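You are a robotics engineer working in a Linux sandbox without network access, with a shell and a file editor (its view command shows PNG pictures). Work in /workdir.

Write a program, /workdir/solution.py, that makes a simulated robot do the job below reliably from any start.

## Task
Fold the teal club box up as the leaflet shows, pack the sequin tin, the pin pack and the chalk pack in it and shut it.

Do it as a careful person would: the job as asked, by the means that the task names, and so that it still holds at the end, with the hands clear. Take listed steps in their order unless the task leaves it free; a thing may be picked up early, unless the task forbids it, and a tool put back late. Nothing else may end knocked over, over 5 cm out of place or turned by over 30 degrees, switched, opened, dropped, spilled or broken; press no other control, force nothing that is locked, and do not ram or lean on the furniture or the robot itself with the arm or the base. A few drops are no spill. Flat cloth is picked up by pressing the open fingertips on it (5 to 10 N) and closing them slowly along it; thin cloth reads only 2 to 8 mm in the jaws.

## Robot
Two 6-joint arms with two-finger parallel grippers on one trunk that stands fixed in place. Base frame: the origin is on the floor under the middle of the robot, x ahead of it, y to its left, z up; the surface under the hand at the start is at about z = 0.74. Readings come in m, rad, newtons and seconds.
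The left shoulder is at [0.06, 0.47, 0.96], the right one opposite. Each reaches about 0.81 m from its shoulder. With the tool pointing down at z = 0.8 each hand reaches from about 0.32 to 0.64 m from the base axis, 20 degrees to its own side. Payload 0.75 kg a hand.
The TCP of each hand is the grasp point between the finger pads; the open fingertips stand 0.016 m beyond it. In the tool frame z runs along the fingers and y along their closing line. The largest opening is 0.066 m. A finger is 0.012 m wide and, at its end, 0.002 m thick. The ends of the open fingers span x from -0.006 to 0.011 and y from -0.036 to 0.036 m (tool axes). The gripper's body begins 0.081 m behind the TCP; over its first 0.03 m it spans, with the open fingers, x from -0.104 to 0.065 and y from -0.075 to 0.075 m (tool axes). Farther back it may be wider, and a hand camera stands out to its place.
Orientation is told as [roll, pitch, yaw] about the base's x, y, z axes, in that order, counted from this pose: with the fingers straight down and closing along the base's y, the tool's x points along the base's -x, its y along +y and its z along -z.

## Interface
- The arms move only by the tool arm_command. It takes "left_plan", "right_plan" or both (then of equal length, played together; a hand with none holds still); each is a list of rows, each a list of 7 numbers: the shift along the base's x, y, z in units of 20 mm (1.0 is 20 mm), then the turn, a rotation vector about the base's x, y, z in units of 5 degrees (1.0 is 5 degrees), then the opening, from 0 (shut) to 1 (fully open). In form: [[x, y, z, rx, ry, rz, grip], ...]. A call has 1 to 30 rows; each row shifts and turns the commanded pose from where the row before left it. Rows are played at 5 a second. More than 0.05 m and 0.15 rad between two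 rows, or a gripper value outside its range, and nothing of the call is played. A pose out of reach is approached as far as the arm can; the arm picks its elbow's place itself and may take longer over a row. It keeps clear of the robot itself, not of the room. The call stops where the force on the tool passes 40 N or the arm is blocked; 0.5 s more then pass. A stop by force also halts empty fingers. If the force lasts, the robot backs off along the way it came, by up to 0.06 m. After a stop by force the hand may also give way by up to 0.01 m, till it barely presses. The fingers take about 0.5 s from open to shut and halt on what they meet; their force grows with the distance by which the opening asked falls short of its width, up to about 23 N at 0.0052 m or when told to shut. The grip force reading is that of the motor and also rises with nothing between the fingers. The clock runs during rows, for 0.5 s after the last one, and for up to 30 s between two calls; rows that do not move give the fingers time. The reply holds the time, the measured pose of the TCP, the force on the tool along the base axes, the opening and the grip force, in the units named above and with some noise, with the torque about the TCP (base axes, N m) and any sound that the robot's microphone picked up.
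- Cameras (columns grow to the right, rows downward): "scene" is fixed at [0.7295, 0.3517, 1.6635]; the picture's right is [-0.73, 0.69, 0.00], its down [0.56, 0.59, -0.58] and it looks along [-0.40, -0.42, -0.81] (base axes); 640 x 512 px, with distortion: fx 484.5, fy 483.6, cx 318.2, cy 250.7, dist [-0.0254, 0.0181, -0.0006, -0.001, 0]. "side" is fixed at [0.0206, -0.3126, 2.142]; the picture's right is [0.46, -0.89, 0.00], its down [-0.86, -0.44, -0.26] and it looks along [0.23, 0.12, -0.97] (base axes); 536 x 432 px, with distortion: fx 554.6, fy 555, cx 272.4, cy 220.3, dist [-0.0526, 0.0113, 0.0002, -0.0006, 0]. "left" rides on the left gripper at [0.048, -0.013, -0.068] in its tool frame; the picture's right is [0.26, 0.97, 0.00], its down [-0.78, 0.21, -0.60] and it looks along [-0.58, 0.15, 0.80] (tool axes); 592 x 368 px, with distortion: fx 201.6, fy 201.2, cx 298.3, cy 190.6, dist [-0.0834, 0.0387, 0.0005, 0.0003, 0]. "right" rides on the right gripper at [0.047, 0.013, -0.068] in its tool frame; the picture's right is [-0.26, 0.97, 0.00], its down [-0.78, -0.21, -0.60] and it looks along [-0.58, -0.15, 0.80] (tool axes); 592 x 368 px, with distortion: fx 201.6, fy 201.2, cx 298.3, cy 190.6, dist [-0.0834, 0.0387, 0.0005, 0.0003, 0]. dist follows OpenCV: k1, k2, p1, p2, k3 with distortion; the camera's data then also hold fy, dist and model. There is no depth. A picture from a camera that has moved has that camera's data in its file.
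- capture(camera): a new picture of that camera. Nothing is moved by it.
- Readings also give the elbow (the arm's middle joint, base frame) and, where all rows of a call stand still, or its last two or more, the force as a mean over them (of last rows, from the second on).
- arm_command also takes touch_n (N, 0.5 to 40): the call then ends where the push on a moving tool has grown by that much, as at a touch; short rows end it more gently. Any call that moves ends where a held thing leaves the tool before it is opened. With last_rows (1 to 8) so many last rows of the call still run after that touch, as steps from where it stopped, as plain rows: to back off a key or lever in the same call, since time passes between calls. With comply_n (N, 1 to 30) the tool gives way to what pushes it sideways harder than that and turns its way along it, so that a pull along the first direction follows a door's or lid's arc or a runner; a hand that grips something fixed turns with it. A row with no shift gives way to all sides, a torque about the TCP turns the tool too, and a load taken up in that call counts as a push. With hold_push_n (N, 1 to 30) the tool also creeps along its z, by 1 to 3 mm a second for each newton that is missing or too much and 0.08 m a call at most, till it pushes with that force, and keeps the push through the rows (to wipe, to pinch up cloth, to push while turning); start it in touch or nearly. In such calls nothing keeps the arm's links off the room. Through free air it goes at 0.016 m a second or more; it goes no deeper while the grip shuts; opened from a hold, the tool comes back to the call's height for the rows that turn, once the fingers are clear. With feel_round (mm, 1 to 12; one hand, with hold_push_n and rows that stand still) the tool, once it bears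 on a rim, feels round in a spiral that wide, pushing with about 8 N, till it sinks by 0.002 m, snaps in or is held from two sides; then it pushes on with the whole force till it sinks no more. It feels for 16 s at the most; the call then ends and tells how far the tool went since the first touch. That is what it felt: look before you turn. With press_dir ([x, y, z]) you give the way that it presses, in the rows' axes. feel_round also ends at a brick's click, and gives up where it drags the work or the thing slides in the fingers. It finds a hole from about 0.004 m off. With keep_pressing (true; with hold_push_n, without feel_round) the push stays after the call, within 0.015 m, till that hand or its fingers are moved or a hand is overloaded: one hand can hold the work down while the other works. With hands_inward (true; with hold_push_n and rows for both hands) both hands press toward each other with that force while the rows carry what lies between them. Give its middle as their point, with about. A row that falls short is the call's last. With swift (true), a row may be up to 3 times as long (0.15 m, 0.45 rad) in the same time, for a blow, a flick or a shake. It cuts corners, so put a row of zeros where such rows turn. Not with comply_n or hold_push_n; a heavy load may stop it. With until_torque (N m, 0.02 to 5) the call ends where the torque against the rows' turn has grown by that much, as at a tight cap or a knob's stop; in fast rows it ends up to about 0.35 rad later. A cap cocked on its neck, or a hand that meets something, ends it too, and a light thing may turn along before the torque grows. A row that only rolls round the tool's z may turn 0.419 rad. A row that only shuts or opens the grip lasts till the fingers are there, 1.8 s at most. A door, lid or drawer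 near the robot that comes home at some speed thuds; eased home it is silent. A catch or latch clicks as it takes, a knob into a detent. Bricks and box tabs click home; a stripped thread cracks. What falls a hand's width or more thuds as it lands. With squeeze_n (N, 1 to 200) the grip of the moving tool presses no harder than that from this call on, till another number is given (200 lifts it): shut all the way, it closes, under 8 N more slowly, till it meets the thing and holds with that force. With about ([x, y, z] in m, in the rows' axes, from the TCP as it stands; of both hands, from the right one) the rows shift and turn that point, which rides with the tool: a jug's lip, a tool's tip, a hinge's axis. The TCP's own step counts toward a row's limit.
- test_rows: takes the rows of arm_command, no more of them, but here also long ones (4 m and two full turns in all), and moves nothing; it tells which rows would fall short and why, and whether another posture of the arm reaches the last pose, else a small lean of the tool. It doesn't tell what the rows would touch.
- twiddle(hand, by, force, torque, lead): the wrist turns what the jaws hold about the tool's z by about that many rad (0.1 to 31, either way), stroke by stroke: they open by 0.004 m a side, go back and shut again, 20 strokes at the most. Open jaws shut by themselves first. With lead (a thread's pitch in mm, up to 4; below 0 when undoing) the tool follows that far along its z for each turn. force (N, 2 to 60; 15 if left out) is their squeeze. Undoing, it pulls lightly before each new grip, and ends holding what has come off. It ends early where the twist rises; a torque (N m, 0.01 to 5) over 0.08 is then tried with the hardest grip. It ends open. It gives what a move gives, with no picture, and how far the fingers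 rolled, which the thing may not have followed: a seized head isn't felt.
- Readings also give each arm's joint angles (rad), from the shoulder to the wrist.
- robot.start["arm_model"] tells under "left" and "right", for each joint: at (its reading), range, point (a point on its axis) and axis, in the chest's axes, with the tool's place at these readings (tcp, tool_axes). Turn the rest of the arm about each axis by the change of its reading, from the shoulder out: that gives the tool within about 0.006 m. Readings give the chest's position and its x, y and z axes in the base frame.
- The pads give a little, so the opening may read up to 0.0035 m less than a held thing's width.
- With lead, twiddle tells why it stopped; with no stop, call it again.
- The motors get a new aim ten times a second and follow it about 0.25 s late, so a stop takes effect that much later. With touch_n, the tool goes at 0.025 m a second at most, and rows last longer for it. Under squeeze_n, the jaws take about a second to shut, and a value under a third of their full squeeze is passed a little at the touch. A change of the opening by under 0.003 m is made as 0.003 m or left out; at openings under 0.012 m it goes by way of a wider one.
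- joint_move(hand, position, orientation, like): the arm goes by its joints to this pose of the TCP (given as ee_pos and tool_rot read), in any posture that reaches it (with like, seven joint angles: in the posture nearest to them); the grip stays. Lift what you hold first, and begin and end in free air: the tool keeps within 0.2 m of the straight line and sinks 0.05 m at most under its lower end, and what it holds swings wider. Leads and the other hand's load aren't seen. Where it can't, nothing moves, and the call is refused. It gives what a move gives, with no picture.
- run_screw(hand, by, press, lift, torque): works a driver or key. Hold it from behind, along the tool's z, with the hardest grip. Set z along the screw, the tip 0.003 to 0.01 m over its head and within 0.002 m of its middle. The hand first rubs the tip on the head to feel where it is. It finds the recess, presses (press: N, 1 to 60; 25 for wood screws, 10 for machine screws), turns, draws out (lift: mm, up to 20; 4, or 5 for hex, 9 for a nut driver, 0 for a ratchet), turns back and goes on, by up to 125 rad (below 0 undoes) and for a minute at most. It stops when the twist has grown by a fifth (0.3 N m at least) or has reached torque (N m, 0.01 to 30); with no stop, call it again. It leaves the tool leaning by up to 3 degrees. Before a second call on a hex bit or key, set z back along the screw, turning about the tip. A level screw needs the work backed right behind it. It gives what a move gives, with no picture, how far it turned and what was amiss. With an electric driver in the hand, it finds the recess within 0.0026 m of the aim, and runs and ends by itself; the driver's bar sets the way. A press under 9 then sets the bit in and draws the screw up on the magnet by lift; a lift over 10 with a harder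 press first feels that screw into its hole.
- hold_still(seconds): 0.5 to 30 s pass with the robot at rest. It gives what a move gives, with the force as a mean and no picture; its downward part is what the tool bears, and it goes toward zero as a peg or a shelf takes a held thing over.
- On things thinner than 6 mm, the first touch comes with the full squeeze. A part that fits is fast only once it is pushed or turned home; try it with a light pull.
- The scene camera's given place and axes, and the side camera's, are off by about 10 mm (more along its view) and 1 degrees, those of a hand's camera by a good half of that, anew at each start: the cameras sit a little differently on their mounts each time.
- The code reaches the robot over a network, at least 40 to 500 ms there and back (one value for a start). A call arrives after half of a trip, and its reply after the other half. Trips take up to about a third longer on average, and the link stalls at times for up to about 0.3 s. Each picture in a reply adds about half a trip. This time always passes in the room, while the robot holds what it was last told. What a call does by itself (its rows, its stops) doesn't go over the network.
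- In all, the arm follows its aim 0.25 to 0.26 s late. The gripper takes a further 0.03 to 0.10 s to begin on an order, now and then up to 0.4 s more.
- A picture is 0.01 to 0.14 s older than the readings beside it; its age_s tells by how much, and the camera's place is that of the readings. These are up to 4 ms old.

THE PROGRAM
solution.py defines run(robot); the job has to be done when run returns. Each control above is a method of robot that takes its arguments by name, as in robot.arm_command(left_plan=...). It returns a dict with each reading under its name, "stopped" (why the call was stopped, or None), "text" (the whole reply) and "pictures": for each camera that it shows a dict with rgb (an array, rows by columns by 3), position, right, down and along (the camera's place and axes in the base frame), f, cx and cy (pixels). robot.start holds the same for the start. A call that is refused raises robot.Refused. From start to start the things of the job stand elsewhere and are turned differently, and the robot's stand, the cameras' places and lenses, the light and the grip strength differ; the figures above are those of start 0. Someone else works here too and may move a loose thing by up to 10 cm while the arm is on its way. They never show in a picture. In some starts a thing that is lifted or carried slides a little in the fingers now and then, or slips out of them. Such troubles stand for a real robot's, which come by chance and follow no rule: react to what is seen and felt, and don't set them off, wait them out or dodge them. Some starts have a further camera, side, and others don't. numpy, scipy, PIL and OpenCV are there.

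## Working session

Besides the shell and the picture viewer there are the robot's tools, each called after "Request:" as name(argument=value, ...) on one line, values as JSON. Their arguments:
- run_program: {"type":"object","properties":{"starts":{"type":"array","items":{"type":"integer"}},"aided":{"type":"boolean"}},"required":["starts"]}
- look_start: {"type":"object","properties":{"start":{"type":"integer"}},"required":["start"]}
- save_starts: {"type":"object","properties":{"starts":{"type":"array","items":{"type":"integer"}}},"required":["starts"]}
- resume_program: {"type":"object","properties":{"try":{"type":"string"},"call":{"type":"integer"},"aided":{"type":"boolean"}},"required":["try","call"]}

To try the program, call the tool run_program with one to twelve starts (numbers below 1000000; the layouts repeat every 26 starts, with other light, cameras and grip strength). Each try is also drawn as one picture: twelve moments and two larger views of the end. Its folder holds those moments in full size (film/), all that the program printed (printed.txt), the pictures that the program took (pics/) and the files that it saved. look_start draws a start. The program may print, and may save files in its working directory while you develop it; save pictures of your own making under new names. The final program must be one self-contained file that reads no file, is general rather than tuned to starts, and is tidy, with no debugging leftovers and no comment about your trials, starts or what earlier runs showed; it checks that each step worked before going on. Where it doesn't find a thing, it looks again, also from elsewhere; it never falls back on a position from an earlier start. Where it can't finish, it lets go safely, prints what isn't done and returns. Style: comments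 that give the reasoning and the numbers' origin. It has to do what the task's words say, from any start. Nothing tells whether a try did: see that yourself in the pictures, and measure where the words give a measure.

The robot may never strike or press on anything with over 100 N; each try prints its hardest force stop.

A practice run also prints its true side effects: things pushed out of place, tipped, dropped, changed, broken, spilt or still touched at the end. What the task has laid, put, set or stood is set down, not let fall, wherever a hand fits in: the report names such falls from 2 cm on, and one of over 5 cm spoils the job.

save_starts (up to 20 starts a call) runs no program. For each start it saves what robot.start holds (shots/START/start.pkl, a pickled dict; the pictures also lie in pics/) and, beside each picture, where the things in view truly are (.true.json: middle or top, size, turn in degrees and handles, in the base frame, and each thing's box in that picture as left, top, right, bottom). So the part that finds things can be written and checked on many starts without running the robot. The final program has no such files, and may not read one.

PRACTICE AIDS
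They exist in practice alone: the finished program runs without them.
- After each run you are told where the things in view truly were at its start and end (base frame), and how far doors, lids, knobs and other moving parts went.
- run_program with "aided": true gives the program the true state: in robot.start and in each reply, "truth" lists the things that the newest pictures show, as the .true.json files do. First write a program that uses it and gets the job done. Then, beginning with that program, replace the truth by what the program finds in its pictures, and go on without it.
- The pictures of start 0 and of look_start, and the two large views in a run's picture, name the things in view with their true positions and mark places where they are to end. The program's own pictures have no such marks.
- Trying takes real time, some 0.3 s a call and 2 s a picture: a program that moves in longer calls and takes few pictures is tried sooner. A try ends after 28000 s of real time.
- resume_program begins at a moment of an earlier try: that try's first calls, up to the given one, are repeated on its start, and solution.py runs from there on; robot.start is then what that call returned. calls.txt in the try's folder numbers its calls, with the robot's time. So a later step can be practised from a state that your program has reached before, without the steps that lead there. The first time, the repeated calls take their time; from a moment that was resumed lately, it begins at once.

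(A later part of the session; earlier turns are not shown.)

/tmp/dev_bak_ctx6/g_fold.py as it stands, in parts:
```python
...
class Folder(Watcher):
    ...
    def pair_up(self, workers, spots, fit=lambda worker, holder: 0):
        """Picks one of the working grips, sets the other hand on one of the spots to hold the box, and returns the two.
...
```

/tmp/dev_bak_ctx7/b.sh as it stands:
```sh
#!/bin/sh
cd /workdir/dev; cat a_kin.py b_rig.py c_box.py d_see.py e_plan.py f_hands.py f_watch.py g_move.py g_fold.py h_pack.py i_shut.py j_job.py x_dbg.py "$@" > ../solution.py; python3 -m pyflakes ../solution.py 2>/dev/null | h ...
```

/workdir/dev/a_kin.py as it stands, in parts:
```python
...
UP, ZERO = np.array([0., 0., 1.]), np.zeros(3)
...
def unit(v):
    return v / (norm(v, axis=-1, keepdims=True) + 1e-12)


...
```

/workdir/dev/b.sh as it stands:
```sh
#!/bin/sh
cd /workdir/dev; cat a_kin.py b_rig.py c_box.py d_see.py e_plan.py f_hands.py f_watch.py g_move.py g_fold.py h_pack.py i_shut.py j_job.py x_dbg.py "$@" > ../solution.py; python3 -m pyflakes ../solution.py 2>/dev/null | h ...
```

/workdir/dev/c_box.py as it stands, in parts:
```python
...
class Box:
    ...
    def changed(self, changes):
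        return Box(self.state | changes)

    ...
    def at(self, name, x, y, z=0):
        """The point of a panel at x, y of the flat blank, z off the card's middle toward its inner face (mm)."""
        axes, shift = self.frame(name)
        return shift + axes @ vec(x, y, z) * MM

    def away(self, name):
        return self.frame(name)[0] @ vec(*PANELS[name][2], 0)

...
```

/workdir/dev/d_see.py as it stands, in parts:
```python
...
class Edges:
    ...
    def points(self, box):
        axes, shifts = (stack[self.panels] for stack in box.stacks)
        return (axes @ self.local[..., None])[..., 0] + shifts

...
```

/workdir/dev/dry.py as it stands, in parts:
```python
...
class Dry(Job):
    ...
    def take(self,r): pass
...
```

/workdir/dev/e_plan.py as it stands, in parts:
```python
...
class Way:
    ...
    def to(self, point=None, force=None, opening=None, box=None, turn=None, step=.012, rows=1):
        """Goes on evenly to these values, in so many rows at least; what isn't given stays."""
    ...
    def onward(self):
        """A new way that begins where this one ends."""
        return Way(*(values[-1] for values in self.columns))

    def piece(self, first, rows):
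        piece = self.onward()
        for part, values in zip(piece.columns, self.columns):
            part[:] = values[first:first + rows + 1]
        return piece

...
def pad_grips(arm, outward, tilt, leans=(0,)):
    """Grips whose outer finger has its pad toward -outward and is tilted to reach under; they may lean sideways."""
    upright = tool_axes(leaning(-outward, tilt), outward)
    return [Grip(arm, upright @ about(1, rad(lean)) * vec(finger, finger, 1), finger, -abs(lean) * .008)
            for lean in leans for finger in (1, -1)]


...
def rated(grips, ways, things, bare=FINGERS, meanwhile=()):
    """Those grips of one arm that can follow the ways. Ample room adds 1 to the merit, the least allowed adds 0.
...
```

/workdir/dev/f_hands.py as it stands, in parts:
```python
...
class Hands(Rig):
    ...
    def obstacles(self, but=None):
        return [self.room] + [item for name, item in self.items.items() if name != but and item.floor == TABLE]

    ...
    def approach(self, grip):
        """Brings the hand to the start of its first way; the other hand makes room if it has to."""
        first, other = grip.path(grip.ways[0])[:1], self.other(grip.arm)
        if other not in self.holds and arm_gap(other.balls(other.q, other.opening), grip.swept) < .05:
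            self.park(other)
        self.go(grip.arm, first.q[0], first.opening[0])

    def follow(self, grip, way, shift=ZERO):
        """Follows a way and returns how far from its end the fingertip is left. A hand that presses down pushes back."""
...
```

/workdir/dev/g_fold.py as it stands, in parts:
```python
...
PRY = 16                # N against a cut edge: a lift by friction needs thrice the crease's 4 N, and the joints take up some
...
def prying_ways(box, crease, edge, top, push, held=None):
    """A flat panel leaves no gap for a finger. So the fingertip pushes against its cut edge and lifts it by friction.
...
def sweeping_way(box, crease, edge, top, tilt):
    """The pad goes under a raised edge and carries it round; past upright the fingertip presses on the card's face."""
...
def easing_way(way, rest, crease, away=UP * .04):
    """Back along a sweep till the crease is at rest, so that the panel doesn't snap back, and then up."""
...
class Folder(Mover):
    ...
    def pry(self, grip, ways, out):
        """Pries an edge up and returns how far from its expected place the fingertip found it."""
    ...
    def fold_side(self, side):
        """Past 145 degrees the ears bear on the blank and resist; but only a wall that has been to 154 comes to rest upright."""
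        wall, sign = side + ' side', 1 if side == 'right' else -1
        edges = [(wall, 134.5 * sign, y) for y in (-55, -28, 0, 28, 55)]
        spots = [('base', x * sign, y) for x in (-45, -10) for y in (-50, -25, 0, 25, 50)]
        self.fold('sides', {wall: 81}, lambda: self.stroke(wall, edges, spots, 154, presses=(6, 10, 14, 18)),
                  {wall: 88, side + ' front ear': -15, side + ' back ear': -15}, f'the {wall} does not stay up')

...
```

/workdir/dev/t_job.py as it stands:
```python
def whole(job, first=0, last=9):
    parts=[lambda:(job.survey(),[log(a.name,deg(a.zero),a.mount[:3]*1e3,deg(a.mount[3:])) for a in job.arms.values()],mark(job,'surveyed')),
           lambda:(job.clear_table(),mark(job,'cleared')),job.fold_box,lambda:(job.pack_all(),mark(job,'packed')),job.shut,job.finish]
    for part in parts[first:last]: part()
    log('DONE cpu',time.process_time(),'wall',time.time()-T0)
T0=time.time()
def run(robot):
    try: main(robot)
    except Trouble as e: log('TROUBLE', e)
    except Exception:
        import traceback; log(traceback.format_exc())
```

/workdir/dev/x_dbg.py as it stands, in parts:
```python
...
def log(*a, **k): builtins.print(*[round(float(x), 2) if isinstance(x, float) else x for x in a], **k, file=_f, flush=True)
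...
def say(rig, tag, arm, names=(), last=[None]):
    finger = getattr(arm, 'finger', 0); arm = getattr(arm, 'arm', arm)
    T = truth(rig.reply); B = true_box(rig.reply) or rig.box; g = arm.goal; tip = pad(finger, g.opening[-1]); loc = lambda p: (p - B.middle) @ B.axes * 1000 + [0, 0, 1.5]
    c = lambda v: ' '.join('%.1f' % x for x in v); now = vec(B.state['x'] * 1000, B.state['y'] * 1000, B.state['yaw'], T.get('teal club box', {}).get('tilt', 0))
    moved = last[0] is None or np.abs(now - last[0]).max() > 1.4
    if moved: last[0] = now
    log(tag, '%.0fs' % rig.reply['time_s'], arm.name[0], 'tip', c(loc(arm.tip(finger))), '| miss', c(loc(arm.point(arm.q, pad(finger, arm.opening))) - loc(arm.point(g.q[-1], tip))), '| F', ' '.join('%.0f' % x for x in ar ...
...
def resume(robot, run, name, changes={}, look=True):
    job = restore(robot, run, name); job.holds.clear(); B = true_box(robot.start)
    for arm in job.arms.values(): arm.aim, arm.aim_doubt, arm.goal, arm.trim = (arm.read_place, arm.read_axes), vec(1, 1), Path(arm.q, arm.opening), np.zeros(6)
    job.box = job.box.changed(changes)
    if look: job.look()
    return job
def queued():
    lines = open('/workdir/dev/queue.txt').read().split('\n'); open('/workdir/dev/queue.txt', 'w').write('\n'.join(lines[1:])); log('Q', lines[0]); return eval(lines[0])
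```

```bash
cd /workdir/runs; awk '/=== mark sides/{f=1} f' 078_start122/out.txt | grep -v '^fit\|^confirm\|^pair\|^hold\|^item\|^down\|^grip\|^touch\|^lift' | cut -c1-170 | head -60
```

```text
=== mark sides call 152 342s
move 366s r tip -82.7 34.7 26.1 | miss 0.4 0.1 1.2 | F 2 3 -1 |  | box 398.2 -65.0 0.7 2.0
box c166 382s q81 401 -63 1.1 (3 2 0.4) rfe 124/-43 ls 87
ear 417s l tip 58.5 57.2 11.6 | miss 3.6 3.8 -0.4 | F -4 4 1 | 138.9 83.1
box c184 434s q86 401 -63 1.0 (2 2 0.3) rs 83 rfe -40 rbe 78
ear 459s l tip 63.1 52.5 12.8 | miss 0.6 1.7 0.8 | F -4 4 2 | 167.4 83.1
box c200 477s q84 402 -63 1.0 (3 1 -0.0) rs 83 rbe 95
ear 511s l tip -48.4 53.2 12.0 | miss -1.0 -0.2 0.0 | F -2 3 2 | 161.2 82.8
box c218 530s q79 402 -62 1.0 (3 2 -0.1) ls 82 lbe 90
ear 564s r tip 58.0 -58.0 11.4 | miss 1.4 -2.1 -0.6 | F -3 -3 0 | 138.8 79.7
box c235 582s q89 401 -62 0.9 (2 2 0.1) rs 79 rfe 77
ear 615s r tip -45.5 -97.0 11.5 | miss 3.4 -24.5 -0.4 | F -10 -24 18 | 83.2 92.0 | box 405.6 -53.9 1.7 0.0
box c253 641s q88 409 -53 1.6 (3 1 0.2) ls 89 lfe 44
ear 670s r tip -53.2 -54.3 9.4 | miss -1.2 0.1 -2.6 | F 1 -3 2 | 137.1 82.5
box c269 691s q80 408 -52 1.6 (3 2 -0.2) ls 82 lfe 76
=== mark ears call 269 691s
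dwell 738s r tip 3.3 -56.0 85.3 | miss 0.3 -2.1 1.0 | F -1 -4 1 | 91.7
box c291 761s q89 408 -51 1.6 (2 2 0.2) front 52 top 11 inner 0/4
square 778s r tip 90.6 -40.6 37.4 | miss 0.7 0.7 -1.7 | F 7 1 -2 | 92.0
square 781s r tip 107.8 -41.0 83.9 | miss -0.1 0.1 -0.8 | F 0 1 -2 | 91.9
square 801s l tip -84.0 48.6 38.0 | miss -0.5 3.0 -1.1 | F -4 2 -1 | 92.0
square 804s l tip -98.5 46.1 87.2 | miss 1.4 0.6 1.7 | F 0 -0 -1 | 91.9
box c312 812s q94 408 -50 1.0 (3 3 0.2) top 5/10 rs 92 rfe 87 ls 93 lfe 87
roll 832s r tip 2.6 -52.5 14.8 | miss -0.3 3.2 2.9 | F -2 0 6 | 89.0 98.0 53.5
pinched 20.7 835s r tip 3.0 -71.1 13.7 | miss 0.1 -0.5 -0.1 | F 0 -2 -1 | 88.7 89.2 73.1
pinched 17.7 837s r tip 2.9 -72.7 14.1 | miss 0.3 -1.4 0.4 | F -1 -2 -3 | 88.7 80.7 85.8
pinched 8.4 839s r tip 2.7 -76.7 14.7 | miss 0.7 -4.2 0.7 | F -1 8 -5 | 90.0 70.4 109.7
dragged 842s r tip 3.8 -72.1 10.3 | miss 1.3 -0.0 -4.4 | F 3 20 12 | 89.6 80.7 99.8 heard: click, click
left 845s r tip 3.2 -75.3 83.7 | miss -0.8 1.3 0.5 | F -1 -1 -1 | 89.5 80.6 98.5
box c331 856s q89 410 -51 1.3 (3 2 0.1) front 90 top 90/81 inner 90/98 rs 93 rfe 87/90 ls 92 lfe 87
=== mark front call 331 856s
move 877s r tip -82.2 36.8 26.0 | miss 1.3 -0.5 1.0 | F 0 2 -2 |  | box 415.0 -137.2 6.3 1.0
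box c344 890s q96 418 -136 6.5 (3 2 0.2) top 81 inner 98
dwell 927s l tip -38.8 271.2 28.2 | miss -1.1 -4.3 2.5 | F -0 4 -1 | 117.6
box c363 941s q92 418 -136 6.4 (4 2 0.3) flap 67
dwell 986s l tip 58.1 248.1 15.3 | miss -6.3 -2.6 -0.6 | F 1 1 2 | 153.1
box c384 999s q92 418 -136 6.4 (3 1 0.4) rw 88
dwell 1036s l tip -57.7 252.7 15.1 | miss 2.6 1.2 -1.0 | F -4 -1 3 | 148.8
tight route right 11.55 11.67
box c403 1050s q87 423 -135 7.1 (5 2 0.8) lw 88
=== mark wings call 403 1050s
back 1075s l tip -8.4 42.3 169.3 | miss 0.4 0.7 -1.9 | F -1 4 0 | 90.6 18.2
box c419 1096s q92 423 -137 5.9 (4 1 0.2) back 35 lid 0/4 flap 54
=== mark back call 419 1096s
move 1114s r tip -82.2 34.2 22.4 | miss -1.9 -1.7 -2.5 | F -2 -2 -1 |  | box 394.4 -5.8 3.2 1.0
box c431 1124s q76 397 -3 3.4 (-6 54 29.5) 
SETBACK the sequin tin is not gripped across its width
box c448 1153s q73 398 -5 3.7 (4 0 0.5) rw 95/89 lw 96/87
box c479 1206s q78 398 -5 3.6 (4 0 0.4) lw 96/87
box c506 1246s q80 398 -4 3.5 (3 1 0.3) lw 96/87
box c534 1299s q90 396 -5 3.0 (2 1 -0.5) lw 88
=== mark packed call 534 1299s
stop 1313s r tip -0.0 -89.4 33.2 | miss -1.2 -0.5 -0.3 | F -1 -1 1 | 
sweep 1326s l tip -2.7 190.0 136.6 | miss -1.9 -1.0 1.5 | F -1 0 -2 | 33.7 5.9 55.2 | box 396.3 -8.9 2.7 0.0
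sweep 1328s l tip -2.5 102.9 145.1 | miss -2.5 -0.7 -1.0 | F -1 2 0 | 33.7 9.6 55.2
sweep 1332s l tip -2.1 46.7 105.9 | miss -2.4 -0.2 -0.8 | F -2 3 2 | 90.6 31.5 55.2
sweep 1334s l tip -2.5 38.0 95.4 | miss 8.7 1.9 16.4 | F -8 14 20 | 90.9 41.1 55.2 | box 407.3 -17.7 1.8 0.0
SETBACK the lid jams
box c554 1346s q86 411 -5 2.5 (3 4 -0.1) back 51/43 lid 10/18 flap 52/58
move 1359s r tip -82.4 3.5 25.2 | miss 1.5 -1.7 0.2 | F 2 3 -2 |  | box 398.2 -10.4 2.9 0.0
```

```bash
cd /workdir/runs; awk '/=== mark cleared/{f=1} f' 078_start140/out.txt | grep -v '^fit\|^confirm\|^item\|^down\|^grip\|^pressed' | cut -c1-150 | tail -32; echo; awk '/=== mark wings/{f=1} f' 078_start142/out.txt | cut -c1-150 | head -22
```

```text
move 385s l tip 0.1 155.2 2.3 | miss -2.6 -0.1 -0.7 | F -6 -1 13 | 
box c157 394s q81 408 -60 -10.9 (-2 -5 -0.1) rs 0/94 rfe -27/-41 rbe 37/-41
pair 3 1023 0.36 right 0.66 0.8 18.32
hold 414s l tip -48.2 -53.7 3.1 | miss -0.9 -0.0 0.1 | F -2 1 21 | 
touch 424s r tip 111.7 -50.7 0.2 | miss -19.6 8.9 0.3 | F 7 -5 11 |  | box 412.0 -57.0 -10.6 0.0
SETBACK the fingertip slipped over the edge
box c174 442s q83 410 -62 -10.7 (-2 -5 -0.2) rs 0/94 rfe -29/-41 rbe 38/-41
pair 3 989 0.34 right 0.64 0.8 18.32
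hold 467s l tip -47.5 -53.9 2.9 | miss -0.2 0.5 -0.1 | F -2 3 22 | 
touch 478s r tip 105.7 -48.3 0.3 | miss -26.0 12.3 0.5 | F 7 -6 12 | 
SETBACK the fingertip slipped over the edge
box c192 495s q83 412 -63 -10.5 (-2 -5 -0.3) rs 0/94 rfe -28/-41 rbe 39/-41
pair 3 980 0.3 right 0.6 0.8 18.31
hold 522s l tip -47.9 -54.8 3.2 | miss -0.4 -0.7 0.2 | F 3 -3 19 |  | box 415.0 -58.6 -10.1 0.0
touch 532s r tip 109.6 -50.3 0.3 | miss -22.4 10.3 0.5 | F 8 -6 12 | 
SETBACK the fingertip slipped over the edge
box c210 549s q82 414 -63 -10.2 (-2 -5 -0.3) rs 0/94 rfe -29/-41 rbe 38/-41
pair 2 979 0.26 right 0.56 0.8 18.29
hold 575s l tip -47.9 -54.1 3.2 | miss -0.5 0.6 0.2 | F -1 -0 20 |  | box 416.8 -59.0 -9.9 0.0
touch 585s r tip 103.3 -49.1 0.4 | miss -26.5 11.8 0.5 | F 7 -5 10 |  | box 419.0 -59.4 -9.8 0.0
SETBACK the fingertip slipped over the edge
box c228 603s q84 417 -65 -10.0 (-3 -5 -0.3) rs 0/94 rfe -28/-41 rbe 38/-41
slide 27 27 2.0
move 620s r tip -6.0 -116.3 2.6 | miss -2.5 -1.3 -0.4 | F 6 -1 11 |  | box 410.3 -55.3 -10.9 0.0
move 620s l tip -0.2 156.5 2.6 | miss -1.8 1.6 -0.4 | F 2 -1 14 | 
box c240 630s q82 408 -60 -11.4 (-2 -5 -0.2) rs 0/94 rfe -26/-41 rbe 37/-41
pair 4 1031 0.39 right 0.68 0.8 18.35
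hold 651s l tip -48.2 -53.3 2.9 | miss -1.4 1.3 -0.1 | F -1 2 20 | 
touch 661s r tip 106.2 -49.5 0.4 | miss -25.8 10.7 0.5 | F 7 -6 13 | 
SETBACK the fingertip slipped over the edge
box c257 678s q83 410 -60 -11.3 (-2 -5 -0.2) rs 0/94 rfe -28/-41 rbe 38/-41
TROUBLE the right side does not stay up

=== mark wings call 429 1088s
pair 3 208 1.37 left 0.77 0.6 52.08
confirm 0 55
hold 1095s r tip -48.4 -16.0 3.9 | miss -0.0 -0.1 0.9 | F 0 -2 20 | 
back 1113s l tip -24.2 46.1 169.6 | miss -3.3 -1.8 -1.6 | F -1 3 1 | 0.0 -0.0 | box 425.8 -140.8 2.0 0.0
fit 448 592 {'flap': (39, 92), 'left wing': (27, 75)}
fit 449 589 {'flap': (39, 92), 'left wing': (27, 74)}
fit 449 590 {'flap': (39, 92), 'left wing': (28, 75)}
box c445 1133s q76 422 -138 2.4 (-4 1 0.3) back 0 lid 22/25 flap 68
pair 3 106 1.56 left 0.98 0.58 44.39
confirm 0 49
hold 1152s r tip -27.4 -18.0 4.0 | miss 1.1 -0.4 1.0 | F 1 1 23 | 
back 1169s l tip 4.2 29.8 165.9 | miss -4.0 -2.3 -1.6 | F -3 3 -1 | 0.0 29.7
fit 455 586 {'flap': (39, 78), 'left wing': (33, 81)}
fit 446 563 {'left wing': (32, 80)}
fit 454 569 {'left wing': (32, 80)}
box c462 1190s q80 422 -138 2.4 (-4 3 0.3) top 88/80 back 0 lid 29 flap 67
pair 3 36 1.38 left 1.0 0.38 50.1
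confirm 0 62
hold 1207s r tip 40.7 1.1 3.8 | miss -0.3 -1.5 0.8 | F -3 -1 21 | 
back 1224s l tip -20.1 15.8 158.1 | miss -4.0 -1.8 -2.4 | F -3 3 0 | 0.0 29.7
fit 492 517 {}
```

```bash
cd /workdir/runs; awk '/=== mark packed/{f=1} f' 078_start139/out.txt | grep -v '^fit' | cut -c1-150 | head -22; echo; tail -12 078_start136/out.txt | cut -c1-150; cat ../dev/d_see.py | sed -n 95,290p
```

```text
=== mark packed call 460 1141s
pair 4 8 1.63 left 0.63 1.0 124.49
stop 1150s r tip -1.1 -92.7 31.8 | miss -0.7 -1.1 -1.6 | F -1 -2 0 | 
confirm 63 126
SETBACK the box has been moved
box c473 1167s q77 403 -2 3.8 (2 2 -1.0) back 35 lid 8/4 flap 39/55 rbe 98 rw 96/90 lbe 95
pair 4 8 1.29 left 0.29 1.0 124.49
stop 1177s r tip 0.1 -89.0 31.6 | miss -0.4 -0.7 -1.9 | F -3 -2 2 | 
confirm 72 135
SETBACK the box has been moved
box c486 1196s q77 403 -1 4.1 (2 2 -0.9) back 35 lid 8/4 flap 39/55 rw 96/90
pair 4 8 1.3 left 0.3 1.0 124.49
stop 1205s r tip 0.2 -88.7 31.1 | miss -0.5 -1.0 -2.4 | F -2 -2 1 | 
confirm 68 125
SETBACK the box has been moved
box c499 1223s q80 403 -1 4.5 (2 2 -0.6) back 34 lid 8/4 flap 42/55 rw 96/90
pair 4 8 1.4 left 0.4 1.0 124.49
stop 1232s r tip -0.4 -89.7 31.9 | miss -1.2 -1.7 -1.6 | F -2 -2 0 |  | box 401.5 -2.7 5.1 0.0
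confirm 62 139
SETBACK the box has been moved
box c512 1249s q77 403 -2 4.4 (2 1 -0.7) back 35 lid 8/4 flap 39/55 rw 96/90
pair 4 8 1.31 left 0.31 1.0 124.49

view right 199 192 171
view right 157 151 124
calibrated [(143, 125), (192, 169), (216, 202), (145, 130), (202, 187), (100, 96), (154, 149), (119, 95), (208, 184), (129, 110), (155, 141), (142, 12
fit 435 447 {}
box c50 102s q97 351 -230 9.2 (-3 0 -0.2) 
item pin 73 [ 477. -477.  126.] [ -3.  -1. 179.] 0
left [ 1.2  0.2 -0.2 -2.9  0.4 -2.6] [-1.9 -2.6  1.5] [-0.4  0.2  0.1]
right [-0.9 -0.4  0.2  2.   1.   4.2] [ 2.4  8.2 -2.1] [-0.  -0.2  0.1]
=== mark surveyed call 50 102s
item cha 82 [343. 277.  80.] [ -0.   0. 180.] 0
item cha 64 [346. 291.  79.] [  3.  14. 179.] 0
TROUBLE the sequin tin was not found
            rays = corners - self.place
            spots = self.place[:2] + rays[:, :2] * (self.place[2] - TABLE) / np.maximum(-rays[:, 2:], .02)
            cells = ((spots - MAP_CORNER) / CELL - (shrink - 1) / 2) / shrink
            cv2.fillConvexPoly(cover, cv2.convexHull(np.int32(cells[:, ::-1] * 16)), 1, shift=4)
        return cover


def locate(views, box, yaws):
    """The box turned to one of the yaws and shifted to where its outline best covers the teal in the pictures."""
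    shrink, reach, best = 3, 50, (-np.inf, box)
    maps = [np.pad(cv2.blur(view.flat_evidence, (3, 3))[1::shrink, 1::shrink], reach) for view in views]
    for yaw in yaws:
        turned = box.changed({'yaw': yaw})
        fits = sum(cv2.matchTemplate(flat, np.float32(view.shadow(turned.solids(), shrink)), cv2.TM_CCORR)
                   for view, flat in zip(views, maps))
        if fits.max() > best[0]:
            x, y = box.pose[:2] + (np.array(np.unravel_index(fits.argmax(), fits.shape)) - reach) * CELL * shrink
            best = fits.max(), turned.changed({'x': x, 'y': y})
    return best[1]


def rim_samples():
    """Points every 5 mm round each panel: place, outward direction, whether the rim is cut there, and the panel's number."""
    for number, (name, outline) in enumerate(OUTLINES.items()):
        creases = [panel[1:3] for other, panel in PANELS.items() if name in (other, panel[0]) and other != 'base']
        for first, last in zip(outline, np.roll(outline, -1, 0)):
            count = int(norm(last - first) / .005)
            for share in (np.arange(count) + .5) / count:
                point, along = first + (last - first) * share, unit(last - first)
                cut = all(abs((point / MM - spot) @ away) > 3 for spot, away in creases)
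                yield *point, 0, along[1], -along[0], 0, cut, number


RIMS = np.array(list(rim_samples()))
RIM_PANELS = RIMS[:, 7].astype(int)


class Edges:
    """Points on the box's rims that a view shows, each with the direction across the rim in the picture.
    Those of the outline have the table behind them; the others are cut rims in front of another panel."""

    def __init__(self, view, box):
        self.view, self.panels, self.local = view, RIM_PANELS, RIMS[:, :3]
        axes = box.stacks[0][RIM_PANELS]
        points, out, normal = self.points(box), (axes @ RIMS[:, 3:6, None])[..., 0], axes[..., 2]
        rays = unit(points - view.place)
        across = unit(np.cross(np.cross(out, normal), rays))
        across *= np.where(np.sum(across * out, 1) > 0, 1, -1)[:, None]
        face, facing = np.sign(np.sum(across * normal, 1)) * CARD / 2, -np.sum(rays * out, 1) * RIMS[:, 6]
        near, far, within = box.depth(view.place, np.concatenate(
            [points + normal * face[:, None] + across * gap * MM for gap in (.6, 5, -6)])).reshape(3, -1)
        self.outline = np.isinf(near) & np.isinf(far)
        # The teal ends short of the outline where a brown cut face is turned to the camera.
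        self.local = self.local + UP * (face * self.outline * np.where(facing > 0, -1, 1))[:, None]
        points = self.points(box)
        self.pixels = view.pixels(points)
        self.millimetre = view.pixels(points + across * MM) - self.pixels
        self.across = unit(self.millimetre)
        free = map_coordinates(view.free, self.pixels.T[::-1], order=0) > 0
        self.keep(free & (within < 9) & (self.outline | (facing > .4) & (np.minimum(near, far) > 1.02) & (far < 9)))

    def points(self, box):
        axes, shifts = (stack[self.panels] for stack in box.stacks)
        return (axes @ self.local[..., None])[..., 0] + shifts

    def keep(self, which):
        for field in 'panels', 'local', 'outline', 'pixels', 'millimetre', 'across':
            setattr(self, field, getattr(self, field)[which])

    def profiles(self, layer, offsets):
        spots = self.pixels[:, None] + self.across[:, None] * offsets[:, None]
        return map_coordinates(layer, np.moveaxis(spots, -1, 0)[::-1], order=1, cval=np.nan)

    def snap(self, reach):
        """Moves each point onto the picture's edge within so many pixels and drops those that find none."""
        offsets = np.arange(-reach - 2, reach + 2.1, .5)
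        teal, red, lines = (self.profiles(layer, offsets) for layer in (self.view.teal, self.view.redness, self.view.lines))
        step = (red[:, 6:-2] - red[:, 2:-6]) / (np.ptp(red, axis=1)[:, None] + 10) * (teal[:, :-8] > TEAL) * (teal[:, 8:] < .03)
        strength = np.nan_to_num(np.where(self.outline[:, None], step / .2, lines[:, 4:-4] / LINE))
        strength *= np.exp(-.5 * (offsets[4:-4] / reach) ** 2)
        first = strength.argmax(1)
        weights = np.where(self.outline[:, None], np.diff(red), lines[:, 1:] + lines[:, :-1])
        weights = np.take_along_axis(np.nan_to_num(weights), first[:, None] + np.arange(1, 7), 1) ** 2 + 1e-9
        self.pixels = self.pixels + self.across * (offsets[first] + weights @ np.arange(.75, 3.5, .5) / weights.sum(1))[:, None]
        self.sought = self.panels
        self.keep(strength.max(1) > 1)
        return self

    def contradicted(self):
        """For each point of the outline, whether there is teal 6 mm outside it, or wood inside it for more than a rim's width."""
        outside, inside, deeper = (map_coordinates(self.view.evidence, (self.pixels + self.millimetre * gap).T[::-1], order=0)
                                   for gap in (6, -6, -12))
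        return ((outside > 0) | (inside < 0) & (deeper < 0))[self.outline]

    def misses(self, box):
        return np.sum((self.view.pixels(self.points(box)) - self.pixels) * self.across, 1)


def adjusted(misses, first, doubt, tolerance, usual=None):
    """The values that best do away with the misses (pixels), none too far from the usual by the measure of its doubt.
    A miss of more than the tolerance counts less and less."""
    usual, values = first if usual is None else usual, np.array(first, float)
    for _ in range(4):
        miss = misses(values)
        slopes = np.column_stack([(misses(values + nudge) - miss) * 1e3 for nudge in np.diag(doubt) * 1e-3])
        # Neighbouring points share their errors, so each counts as if it were good to 1.5 pixels only.
        weighted = slopes.T / (1 + (miss / tolerance) ** 2) / 1.5 ** 2
        values -= doubt * np.linalg.solve(weighted @ slopes + np.eye(len(doubt)), weighted @ miss + (values - usual) / doubt)
    return values


# The readings' errors (standard deviations): the six joints, then the place and the turn of the hand's camera.
ARM_DOUBT = np.r_[rad([.9, .4, .4, 2.6, 2, 2.6]), [.004] * 3, [rad(.5)] * 3]
POSE, POSE_DOUBT = ('x', 'y', 'yaw'), vec(.03, .03, 8)


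def calibrate(views, box):
    """Finds both arms' errors and the flat blank's pose from many pictures of its outline."""
    arms, matches = list({view.carrier: 0 for view in views}), []

    def misses(values, matches):
        blank = box.changed(dict(zip(POSE, values)))
        for edges in matches:
            edges.view.correct(*values[3:].reshape(-1, 2, 6)[arms.index(edges.view.carrier)])
        return np.concatenate([edges.misses(blank) for edges in matches])

    usual, doubt = np.r_[box.pose, np.zeros(12 * len(arms))], np.r_[POSE_DOUBT, np.tile(ARM_DOUBT, len(arms))]
    for view in views:
        # Each picture is first matched on its own, so that no wrong match can lead the others astray.
        values = np.r_[locate([view], box, box.pose[2] + steps(-12, 12, 3)).pose, usual[3:]]
        for reach in 16, 10, 6, 3:
            edges = Edges(view, box.changed(dict(zip(POSE, values)))).snap(reach)
            values = adjusted(lambda values: misses(values, [edges]), values, doubt, reach / 4, usual)
        close = np.sum(np.abs(misses(values, [edges])) < .7)
        log('view', view.carrier.name, len(edges.sought), len(edges.panels), close)
        if close > max(40, len(edges.sought) * .5):
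            matches.append(edges)
    values = usual
    for tolerance in 8, 2:
        values = adjusted(lambda values: misses(values, matches), values, doubt, tolerance, usual)
    for reach in 4, 2.5:
        for view in views:
            view.correct(*values[3:].reshape(-1, 2, 6)[arms.index(view.carrier)])
        matches = [Edges(view, box.changed(dict(zip(POSE, values)))).snap(reach) for view in views]
        values = adjusted(lambda values: misses(values, matches), values, doubt, reach / 4, usual)
    good = [edges.view.carrier for edges in matches if np.sum(np.abs(misses(values, [edges])) < 1) > max(40, len(edges.sought) * .5)]
    log('calibrated', [(len(e.sought), int(np.sum(np.abs(misses(values, [e])) < 1))) for e in matches], np.median(np.abs(misses(values, matches))))
    if min(map(good.count, arms)) < 5:
        return None
    for arm, (zero, mount) in zip(arms, values[3:].reshape(-1, 2, 6)):
        arm.goal, arm.zero, arm.mount = Path(arm.goal.q + zero - arm.zero, arm.goal.opening), zero, mount
    return box.changed(dict(zip(POSE, values)))


def agreement(views, box):
    """How well the box explains the pictures: the teal that it covers less the wood, in map cells, and the brown lines
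    under its cut rims."""
    total = 0
    for view in views:
        edges = Edges(view, box)
        edges.keep(~edges.outline)
        lines = np.nan_to_num(edges.profiles(view.lines, vec(-1, 0, 1))).max(1)
        total += cv2.mean(view.flat_evidence * view.shadow(box.solids()))[0] * np.prod(MAP_SHAPE) + 12 * np.sum(np.minimum(lines / LINE / 2, 1) - .4)
    return total


def refined(views, box, creases, reaches):
    """The box with its pose and those creases matched to the pictures' edges, and for each panel the number of points
    that should be seen and of those that are."""
    keys = [*POSE, *creases]
    values = usual = vec(*(box.state[key] for key in keys))
    doubt = np.r_[POSE_DOUBT, [5.] * len(creases)]

    def misses(values):
        trial = box.changed(dict(zip(keys, values)))
        return np.concatenate([edges.misses(trial) for edges in matches])

    for reach in reaches:
        matches = [Edges(view, box).snap(reach) for view in views]
        values = adjusted(misses, values, doubt, reach / 3, usual)
        box = box.changed(dict(zip(keys, values)))
    sought, found = (np.concatenate([getattr(edges, field) for edges in matches]) for field in ('sought', 'panels'))
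    return box, *(np.bincount(panels, minlength=len(PANELS)) for panels in (sought, found[np.abs(misses(values)) < 1.5]))


SPRUNG = {'front': 52, 'top': 52, 'inner': 54}      # the rolled front wall, where its tabs have not held it


def recognise(views, box, expected, turn=12):
    """Finds the box anew, and tells which share of its rims is where it should be. Every angle is tried for the creases
    that were worked on and for those whose panels don't match; the others are only refined, or left lying flat."""
    guesses = [box] + [box.changed(expected)] * bool(expected) + [box.changed(expected | SPRUNG)] * ('inner' in expected)
    box = max((locate(views, guess, box.pose[2] + steps(-turn, turn, 3)) for guess in guesses),
              key=lambda guess: agreement(views, guess))
    loose = [*expected]
    for attempt in range(3):
```

```bash
cd /workdir/dev; sed -n 1,94p d_see.py; sed -n 290,360p d_see.py; cat data.py v13.py v14.py
```

```text
# ---------------------------------------------------------------- seeing

# Pictures are laid flat on a map of the table top: rows along x, columns along y.
CELL, MAP_CORNER, MAP_SHAPE = .002, vec(.05, -.76), (400, 700)
MAP_POINTS = np.dstack([np.moveaxis(np.indices(MAP_SHAPE), 0, -1) * CELL + MAP_CORNER, np.full(MAP_SHAPE, TABLE)])
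TEAL = .15      # (green - red) / (green + red) is about 0.4 on the card, lit or shaded, and below 0 on the wood
LINE = 20       # by so much at least a cut rim is redder than the card beside it


class View:
    """A picture and where it was taken from."""

    def __init__(self, picture, arms, carrier=None):
        self.rgb = cv2.GaussianBlur(np.float32(picture['rgb']), (0, 0), .6)
        self.focus, self.centre = vec(picture['f'], picture.get('fy', picture['f'])), vec(picture['cx'], picture['cy'])
        self.lens = vec(*picture.get('dist', [0] * 5))
        self.place, self.axes, self.carrier = vec(*picture['position']), camera_axes(picture), carrier
        if carrier:
            tool = self.axes @ carrier.camera[1].T
            self.reading = carrier.solve(self.place - tool @ carrier.camera[0], tool)
            self.correct(carrier.zero, carrier.mount)
        red, green, blue = np.moveaxis(self.rgb, -1, 0)
        self.redness, self.teal = red - green, (green - red) / (green + red + 20)
        self.hsv, self.free = cv2.cvtColor(self.rgb, cv2.COLOR_RGB2HSV), self.past(arms)
        # 1 on the card, -1 on wood (yellowish, or burnt out), and 0 on whatever else may be hiding the card.
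        wood = ((red - blue) / (red + blue + 20) > .13) | (red > 200)
        self.evidence = np.float32(np.where(self.teal > TEAL, 1, -1. * wood * self.free))
        # A cut rim is a thin brown line with teal on both sides.
        disc = cv2.getStructuringElement(cv2.MORPH_ELLIPSE, (9, 9))
        self.lines = cv2.morphologyEx(red, cv2.MORPH_TOPHAT, disc) * (cv2.morphologyEx(self.teal, cv2.MORPH_CLOSE, disc) > TEAL)

    def ignore(self, corners):
        """Leaves out the part of the picture that a thing with these corners covers."""
        if ((corners - self.place) @ self.axes[:, 2]).min() > .01:
            cover = cv2.fillConvexPoly(np.zeros_like(self.free), cv2.convexHull(np.int32(self.pixels(corners))), 1)
            for layer in self.free, self.evidence, self.lines:
                layer[cv2.dilate(cover, np.ones((5, 5))) > 0] = 0

    def correct(self, zero, mount):
        """Places a hand's camera by these errors of the joint readings and of its mount."""
        place, axes = self.carrier.pose(self.reading + zero)
        self.place = place + axes @ (self.carrier.camera[0] + mount[:3])
        self.axes = axes @ spin(mount[3:]) @ self.carrier.camera[1]

    def pixels(self, points):
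        """Column and row of the points; what is behind the camera or far outside its view lands off the picture."""
        local = (points - self.place) @ self.axes
        x, y = np.moveaxis(local[..., :2] / np.maximum(local[..., 2:], 1e-6), -1, 0)
        k1, k2, p1, p2, k3 = self.lens
        r2 = np.minimum(x * x + y * y, 2 * np.sum((self.centre / self.focus) ** 2))
        scale = 1 + r2 * (k1 + r2 * (k2 + r2 * k3)) + 2 * np.clip(p1 * y + p2 * x, -.01, .01)
        return np.clip(np.stack([x * scale + p2 * r2, y * scale + p1 * r2], -1) * self.focus + self.centre, -9e3, 9e3)

    def past(self, arms):
        """Which pixels look past the arms. The balls are widened, since they don't cover every corner."""
        height, width = self.teal.shape
        grid = np.float32(np.indices((height // 4, width // 4))[::-1].reshape(2, -1).T * 4 + 1.5)
        matrix = np.r_[np.c_[np.diag(self.focus), self.centre], [[0, 0, 1]]]
        rays = unit(np.c_[cv2.undistortPoints(grid[:, None], matrix, self.lens)[:, 0], np.ones(len(grid))]) @ self.axes.T
        hidden = np.zeros(len(grid), bool)
        for arm in arms:
            own = arm is self.carrier
            balls, radii = arm.balls(arm.q, arm.opening) - self.place, BALL_RADII + (.003 if own else .02)
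            counts = FINGERS if own else norm(balls, axis=1) > radii
            hidden |= (rays @ balls[counts].T > np.sqrt(np.maximum(np.sum(balls ** 2, 1) - radii ** 2, 0))[counts]).any(1)
        return cv2.resize(np.uint8(~hidden).reshape(height // 4, -1), (width, height), interpolation=cv2.INTER_NEAREST)

    def resolves(self, points):
        """Which points of the table are seen closely enough to tell an item: 10 mm make 3 pixels or more on them."""
        rays = points - self.place
        return self.focus[0] * -rays[..., 2] / np.sum(rays ** 2, -1) > 300

    def shows(self, points, box):
        """Whether all the points are seen, closely and past everything that is known of."""
        return (map_coordinates(self.free, self.pixels(points).T[::-1], order=0).all() and self.resolves(points).all()
                and box.depth(self.place, points).min() > 1)

    @cached_property
    def wooden(self):
        return cv2.inRange(self.hsv, (22, .17, 60), (55, .6, 256)) > 0

    @cached_property
    def flat_evidence(self):
        return self.laid_flat(self.evidence)

    def laid_flat(self, layer, height=0.):
        return cv2.remap(np.float32(layer), np.float32(self.pixels(MAP_POINTS + UP * height)), None, cv2.INTER_LINEAR)

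    def shadow(self, solids, shrink=1):
        """The part of the map that the solids (each a set of corners) cover as seen from here."""
        cover = np.zeros(np.array(MAP_SHAPE) // shrink, np.uint8)
        for corners in solids:
    for attempt in range(3):
        box, *_ = refined(views, box, [], (6, 4))
        if attempt and 'inner' in loose:
            # The front wall's three creases make up for one another's errors, so they are tried together, too.
            box = max([box] + [box.changed({'front': front, 'top': share, 'inner': share})
                               for front, share in product(range(0, 91, 10), range(0, 91, 10))], key=lambda guess: agreement(views, guess))
        for crease in sorted(loose, key=list(PANELS).index):
            def merit(angle):
                off = min(abs(angle - guess.state[crease]) for guess in guesses)
                return agreement(views, box.changed({crease: angle})) - min(off, 20) - off / 10
            box = box.changed({crease: max([box.state[crease], *steps(*RANGES[crease], 4)], key=merit)})
        box, sought, found = refined(views, box, [name for name in PANELS if box.state[name]], (5, 3, 2.5))
        box = box.changed({name: np.clip(box.state[name], *RANGES[name]) * (abs(box.state[name]) > 3) for name in PANELS})
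        poor = [name for name, lacking in zip(PANELS, found < sought * .6 - 5) if lacking]
        loose = {name for panel in poor for name in (panel, PANELS[panel][0])} - {'base', None}
        log('fit', found.sum(), sought.sum(), {n: (f, s) for n, f, s in zip(PANELS, found.tolist(), sought.tolist()) if n in poor})
        if not loose:
            break
    return box, found.sum() / max(sought.sum(), 100)


# Each item's top has a white label in a coloured frame. Measured from pictures: the sizes of both (mm), the frame's
# range of hue (degrees, counted on past 360), and its least saturation as a multiple of the wood's.
LOOKS = {'sequin tin': ((35, 26), (30, 13), (240, 318), .38), 'pin pack': ((62, 42), (53, 21), (35, 66), 1.38),
         'chalk pack': ((70, 36), (59, 20), (318, 376), .38)}
REACHABLE = (MAP_POINTS[..., 0] < .66) & (MAP_POINTS[..., 1] < .56)


def square(half, cell):
    """The x, y of a square grid's points."""
    return np.moveaxis(np.mgrid[-half:half + 1, -half:half + 1], 0, -1) * cell


def pattern(name, yaw, cell):
    """Weights that sum to 1 over an item's coloured frame and to -0.5 both over its label and round it."""
    frame, label = (vec(*size) * MM for size in LOOKS[name][:2])
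    local = np.abs(square(round(.048 / cell), cell) @ about(2, rad(yaw))[:2, :2])
    wide, frame, label = (np.clip((size / 2 - local).min(-1) / cell + .5, 0, 1) for size in (frame + .016, frame, label))
    return np.float32(sum(weight * part / part.sum() for weight, part in ((1, frame - label), (-.5, label), (-.5, wide - frame))))


def best_match(name, coloured, points, yaws, where=1):
    """How well, where and how turned an item's pattern best fits a map of its colour, which was taken at the points."""
    fits = np.array([cv2.filter2D(coloured, -1, pattern(name, yaw, norm(points[0, 1] - points[0, 0]))) * where for yaw in yaws])
    turn, row, column = np.unravel_index(fits.argmax(), fits.shape)
    return fits.max(), (*points[row, column, :2], yaws[turn])


def spot(view, name, box):
    """How well the best match for an item in a picture fits (1 at most), and the item there."""
    (low, high), pale = LOOKS[name][2:]
    hue, saturation, brightness = np.moveaxis(view.hsv, -1, 0)
    wood = np.median(np.r_[saturation[view.wooden], [.4] * 2000])
    coloured = np.float32(((hue - low) % 360 < high - low) & (saturation > pale * wood) & (brightness > 75))
    height = SIZES[name][2] * MM
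    flat = view.laid_flat(coloured, height)
    if flat.sum() < 30:
        return 0, None
    _, (x, y, yaw) = best_match(name, flat, MAP_POINTS, steps(0, 165, 15), REACHABLE & view.resolves(MAP_POINTS))
    floor = TABLE + CARD * (box.distance(vec(x, y, TABLE + CARD)) < .002)
    points = np.dstack([square(60, MM) + (x, y), np.full((121, 121), floor + height)])
    flat = cv2.remap(coloured, np.float32(view.pixels(points)), None, cv2.INTER_LINEAR)
    fit, pose = best_match(name, flat, points, yaw + steps(-14, 14, 1), np.abs(square(60, 1)).max(-1) < 12)
    return fit, Item(name, pose, floor)
exec(open('/workdir/dev/off.py').read())
def records(run):
    out=[]
    with open('/workdir/runs/%s/views.pkl'%run,'rb') as f:
        while True:
            try: out.append(pickle.load(f))
            except EOFError: return out
def arms_of(r):
    A={}
    for n,d in r['arms'].items(): A[n]=Arm.__new__(Arm); vars(A[n]).update(d)
    return A
def view_of(r,A=None):
    A=A or arms_of(r); p=dict(r['picture']); p['rgb']=cv2.imdecode(p['rgb'],1); v=View(p,A.values(),A.get(r['camera'])); v.raw=p['rgb']; return v
def draw(v,box=None,items=(),scale=1,color=(255,0,0)):
    im=cv2.resize(v.raw,None,fx=scale,fy=scale,interpolation=cv2.INTER_CUBIC)
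    if box:
        for e,c in (Edges(v,box),color),(Edges(v,box).snap(2.5),(0,0,255)):
            for p in e.pixels: cv2.circle(im,tuple(np.int32(((p+.5)*scale-.5)*16)),14,c,-1,cv2.LINE_AA,4)
    for it in items:
        for p in v.pixels(it.corners()): cv2.circle(im,tuple(np.int32(((p+.5)*scale-.5)*16)),16,(0,0,255),-1,cv2.LINE_AA,4)
    return im
def sheet(tiles,cols,name='/tmp/m.jpg'):
    tiles=list(tiles)+[tiles[0]*0]*(-len(tiles)%cols); cv2.imwrite(name,np.vstack([np.hstack(tiles[i:i+cols]) for i in range(0,len(tiles),cols)])[...,::-1],[1,90])
def events(run,kinds):
    R=records(run)
    for i,r in enumerate(R):
        if r['kind'] in kinds: yield r,[x for x in R[i-(2 if r['kind'] in('look','search') else 1):i]]
import pickle,sys
f=open('/workdir/runs/%s/views.pkl'%sys.argv[1],'rb'); lo,hi=map(float,sys.argv[2:4]); names=sys.argv[4:]
while True:
    try: r=pickle.load(f)
    except EOFError: break
    if r['kind']=='view' and lo<r['t']<hi:
        T={t['name'].replace('teal club box ',''):t for t in r['truth'] or []}
        print(r['n'],r['t'],r['camera'],[T[n]['now'] if n in T else None for n in names])
import pickle,sys
for run in sys.argv[1:]:
  f=open('/workdir/runs/%s/views.pkl'%run,'rb'); out=[]; t=0
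  while True:
    try: r=pickle.load(f)
    except EOFError: break
    if r['kind']=='view': t=r['t']
    if r['kind']=='look' and r['found']['left side']>50 and r['found']['right side']>50 and r['found']['front']<10:
        out.append('%4d '%t+' '.join('%s %4.0f/%4.0f'%(''.join(w[0] for w in k.split()),r['found'][k],r['true'][k]) for k in ['right side','right back ear','right front ear','left side','left back ear','left front ear']))
  print(run); print('\n'.join(out[:(9 if '119' in run else 2)]))
```

```bash
cd /workdir/dev; cp g_fold.py old/g_fold_078.py; cp old/g_fold_077.py g_fold.py
cat > t_side.py <<'E'
def main(robot):
    run, P = queued()
    job = resume(robot, run, "cleared", {}, False)
    def stroke(crease, edges, spots, top, pried=None, push=PRY, press=0):
        self=job; press=P['press']
        box, tilt, pried, push = self.box, 8, pried or crease, push + 2 * min(self.setbacks, 2)
        out, workers, edge_of = box.changed({crease: 0}).away(crease), [], {}
        flat = box.at(*edges[0], -1.5)[2] < box.changed({pried: 0, crease: 0}).at(*edges[0], -1.5)[2] + .005
        for edge in edges:
            sweep = sweeping_way(box.changed({pried: 14}) if flat else box, crease, edge, top, tilt)
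            ways = prying_ways(box, pried, edge, 40, push) * int(flat) + [sweep, easing_way(sweep, top * .6, crease)]
            for arm in self.arms.values():
                workers += rated(pad_grips(arm, out, tilt), ways, self.obstacles())
            edge_of |= {grip: edge for grip in workers if grip.ways is ways}
        def fit(worker, holder):
            line = worker.ways[0].points[0] - holder.ways[0].points[-1]
            return -(np.cross(line, out)[2] / (line @ out) / .22) ** 2
        worker, holder = self.pair_up(workers, spots, fit)
        sweep, ease = worker.ways[-2:]
        self.approach(worker)
        shift = self.pry(worker, prying_ways(box, pried, edge_of[worker], 40, push, holder.ways[0].points[-1]), out) if flat else ZERO
        n=len(sweep.points); f=sweep.forces[-1]; names=[crease, crease.split()[0]+' front ear', crease.split()[0]+' back ear']
        self.follow(worker, sweep, shift)
        for dwell in P['dwell']:
            self.follow(worker, sweep.onward().to(force=f + unit(f) * press, rows=3), shift)
            self.take(self.robot.hold_still(seconds=dwell))
            say(self, 'DWELL %d'%dwell, worker, names)
            back=sweep.onward()
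            for p in sweep.points[::-1][:20:2]: back.to(p,ZERO,step=.02)
            self.follow(worker, back.to(rows=4), shift); self.take(self.robot.hold_still(seconds=3)); say(self,'REST',worker,names)
            self.follow(worker, sweep.piece(n-19,19), shift)
        self.follow(worker, ease, shift)
        self.box = box.changed({crease: .62 * (top - 10)})
    job.stroke=stroke
    job.fold_side('right'); job.fold_side('left'); log('DONE')
E
./b.sh t_job.py t_side.py; printf "'078_start122', dict(press=6,dwell=[4,4,4,25,25])\n'078_start143', dict(press=6,dwell=[25,25,4])\n" > queue.txt; grep "mark cleared" ../runs/078_start1{22,43}/out.txt
```

```text
../runs/078_start122/out.txt:=== mark cleared call 79 157s
../runs/078_start143/out.txt:=== mark cleared call 103 198s
```

Request:
resume_program(try="078_start122", call=79, aided=true)

```text
start 122: the program ran to its end; ended at 577 s after 113 calls; force stops 0; side effects: none; picture: runs/079_start122/film.png
truly, at the start (base frame, m): teal club box middle [0.384, -0.129, 0.741], turned -34.0 degrees; sequin tin middle [0.358, -0.469, 0.75], turned 83.0 degrees; teal club box inside top [0.385, -0.128, 0.743], turned -34.0 degrees; pin pack middle [0.577, -0.511, 0.75], turned 0.0 degrees; chalk pack middle [0.432, 0.224, 0.749], turned 64.0 degrees; teal club box right front ear middle [0.415, -0.281, 0.741], turned to -0.0 degrees (shut 90.0, open 0.0); teal club box inner wall middle [0.294, -0.262, 0.741], turned to 0.0 degrees (shut 90.0, open 0.0); teal club box wall top middle [0.309, -0.239, 0.741], turned to -0.0 degrees (shut 90.0, open 0.0); teal club box front wall middle [0.325, -0.217, 0.741], turned to -0.0 degrees (shut 90.0, open 0.0); teal club box left back ear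 middle [0.353, 0.02, 0.741], turned to 0.0 degrees (shut 90.0, open 0.0); teal club box left side middle [0.293, -0.067, 0.741], turned to 0.0 degrees (shut 90.0, open 0.0); teal club box right side middle [0.476, -0.192, 0.741], turned to 0.0 degrees (shut 90.0, open 0.0); teal club box back wall middle [0.444, -0.042, 0.741], turned to -0.0 degrees (shut 90.0, open 0.0); teal club box left lid wing middle [0.42, 0.1, 0.741], turned to 0.0 degrees (shut 90.0, open 0.0); teal club box left front ear middle [0.232, -0.156, 0.741], turned to -0.0 degrees (shut 90.0, open 0.0); teal club box lid middle [0.501, 0.041, 0.741], turned to 0.0 degrees (shut 90.0, open 0.0)
truly, at the end (base frame, m): teal club box middle [0.408, -0.059, 0.742], turned -14.0 degrees; sequin tin middle [0.358, -0.469, 0.75], turned 83.0 degrees; teal club box inside top [0.408, -0.057, 0.743], turned -14.0 degrees; pin pack middle [0.577, -0.511, 0.75], turned 0.0 degrees; chalk pack middle [0.455, 0.329, 0.749], turned -1.0 degrees; teal club box left back ear middle [0.332, 0.061, 0.767], turned to -42.3 degrees (shut 90.0, open 0.0); teal club box left side middle [0.326, -0.038, 0.766], turned to 95.2 degrees (shut 90.0, open 0.0); teal club box back wall middle [0.433, 0.044, 0.742], turned to 0.0 degrees (shut 90.0, open 0.0); teal club box right back ear middle [0.531, 0.012, 0.767], turned to -42.0 degrees (shut 90.0, open 0.0); teal club box right front ear middle [0.484, -0.181, 0.767], turned to -42.0 degrees (shut 90.0, open 0.0); teal club box right side middle [0.49, -0.079, 0.766], turned to 95.3 degrees (shut 90.0, open 0.0); teal club box lid middle [0.458, 0.142, 0.742], turned to -0.0 degrees (shut 90.0, open 0.0); teal club box left lid wing middle [0.361, 0.169, 0.742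], turned to 0.1 degrees (shut 90.0, open 0.0); teal club box front wall middle [0.382, -0.161, 0.741], turned to -0.0 degrees (shut 90.0, open 0.0); teal club box left front ear middle [0.283, -0.13, 0.767], turned to -42.3 degrees (shut 90.0, open 0.0); teal club box wall top middle [0.376, -0.188, 0.742], turned to 0.2 degrees (shut 90.0, open 0.0)
truly, parts that move: teal club box right front ear turns from 90 (shut) to 0 (open) degrees: -0 at the start, -73.8 to -0 on the way, -42 at the end; teal club box inner wall turns from 90 (shut) to 0 (open) degrees: 0 at the start, 0 to 0 on the way, -0 at the end; teal club box wall top turns from 90 (shut) to 0 (open) degrees: -0 at the start, -0 to 0.2 on the way, 0.2 at the end; teal club box front wall turns from 90 (shut) to 0 (open) degrees: -0 at the start, -0 to -0 on the way, -0 at the end; teal club box left back ear turns from 90 (shut) to 0 (open) degrees: 0 at the start, -74.2 to 0.1 on the way, -42.3 at the end; teal club box left side turns from 90 (shut) to 0 (open) degrees: 0 at the start, 0 to 159.4 on the way, 95.2 at the end; teal club box right side turns from 90 (shut) to 0 (open) degrees: 0 at the start, 0 to 159.3 on the way, 95.3 at the end; teal club box back wall turns from 90 (shut) to 0 (open) degrees: -0 at the start, -0 to -0 on the way, 0 at the end
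```

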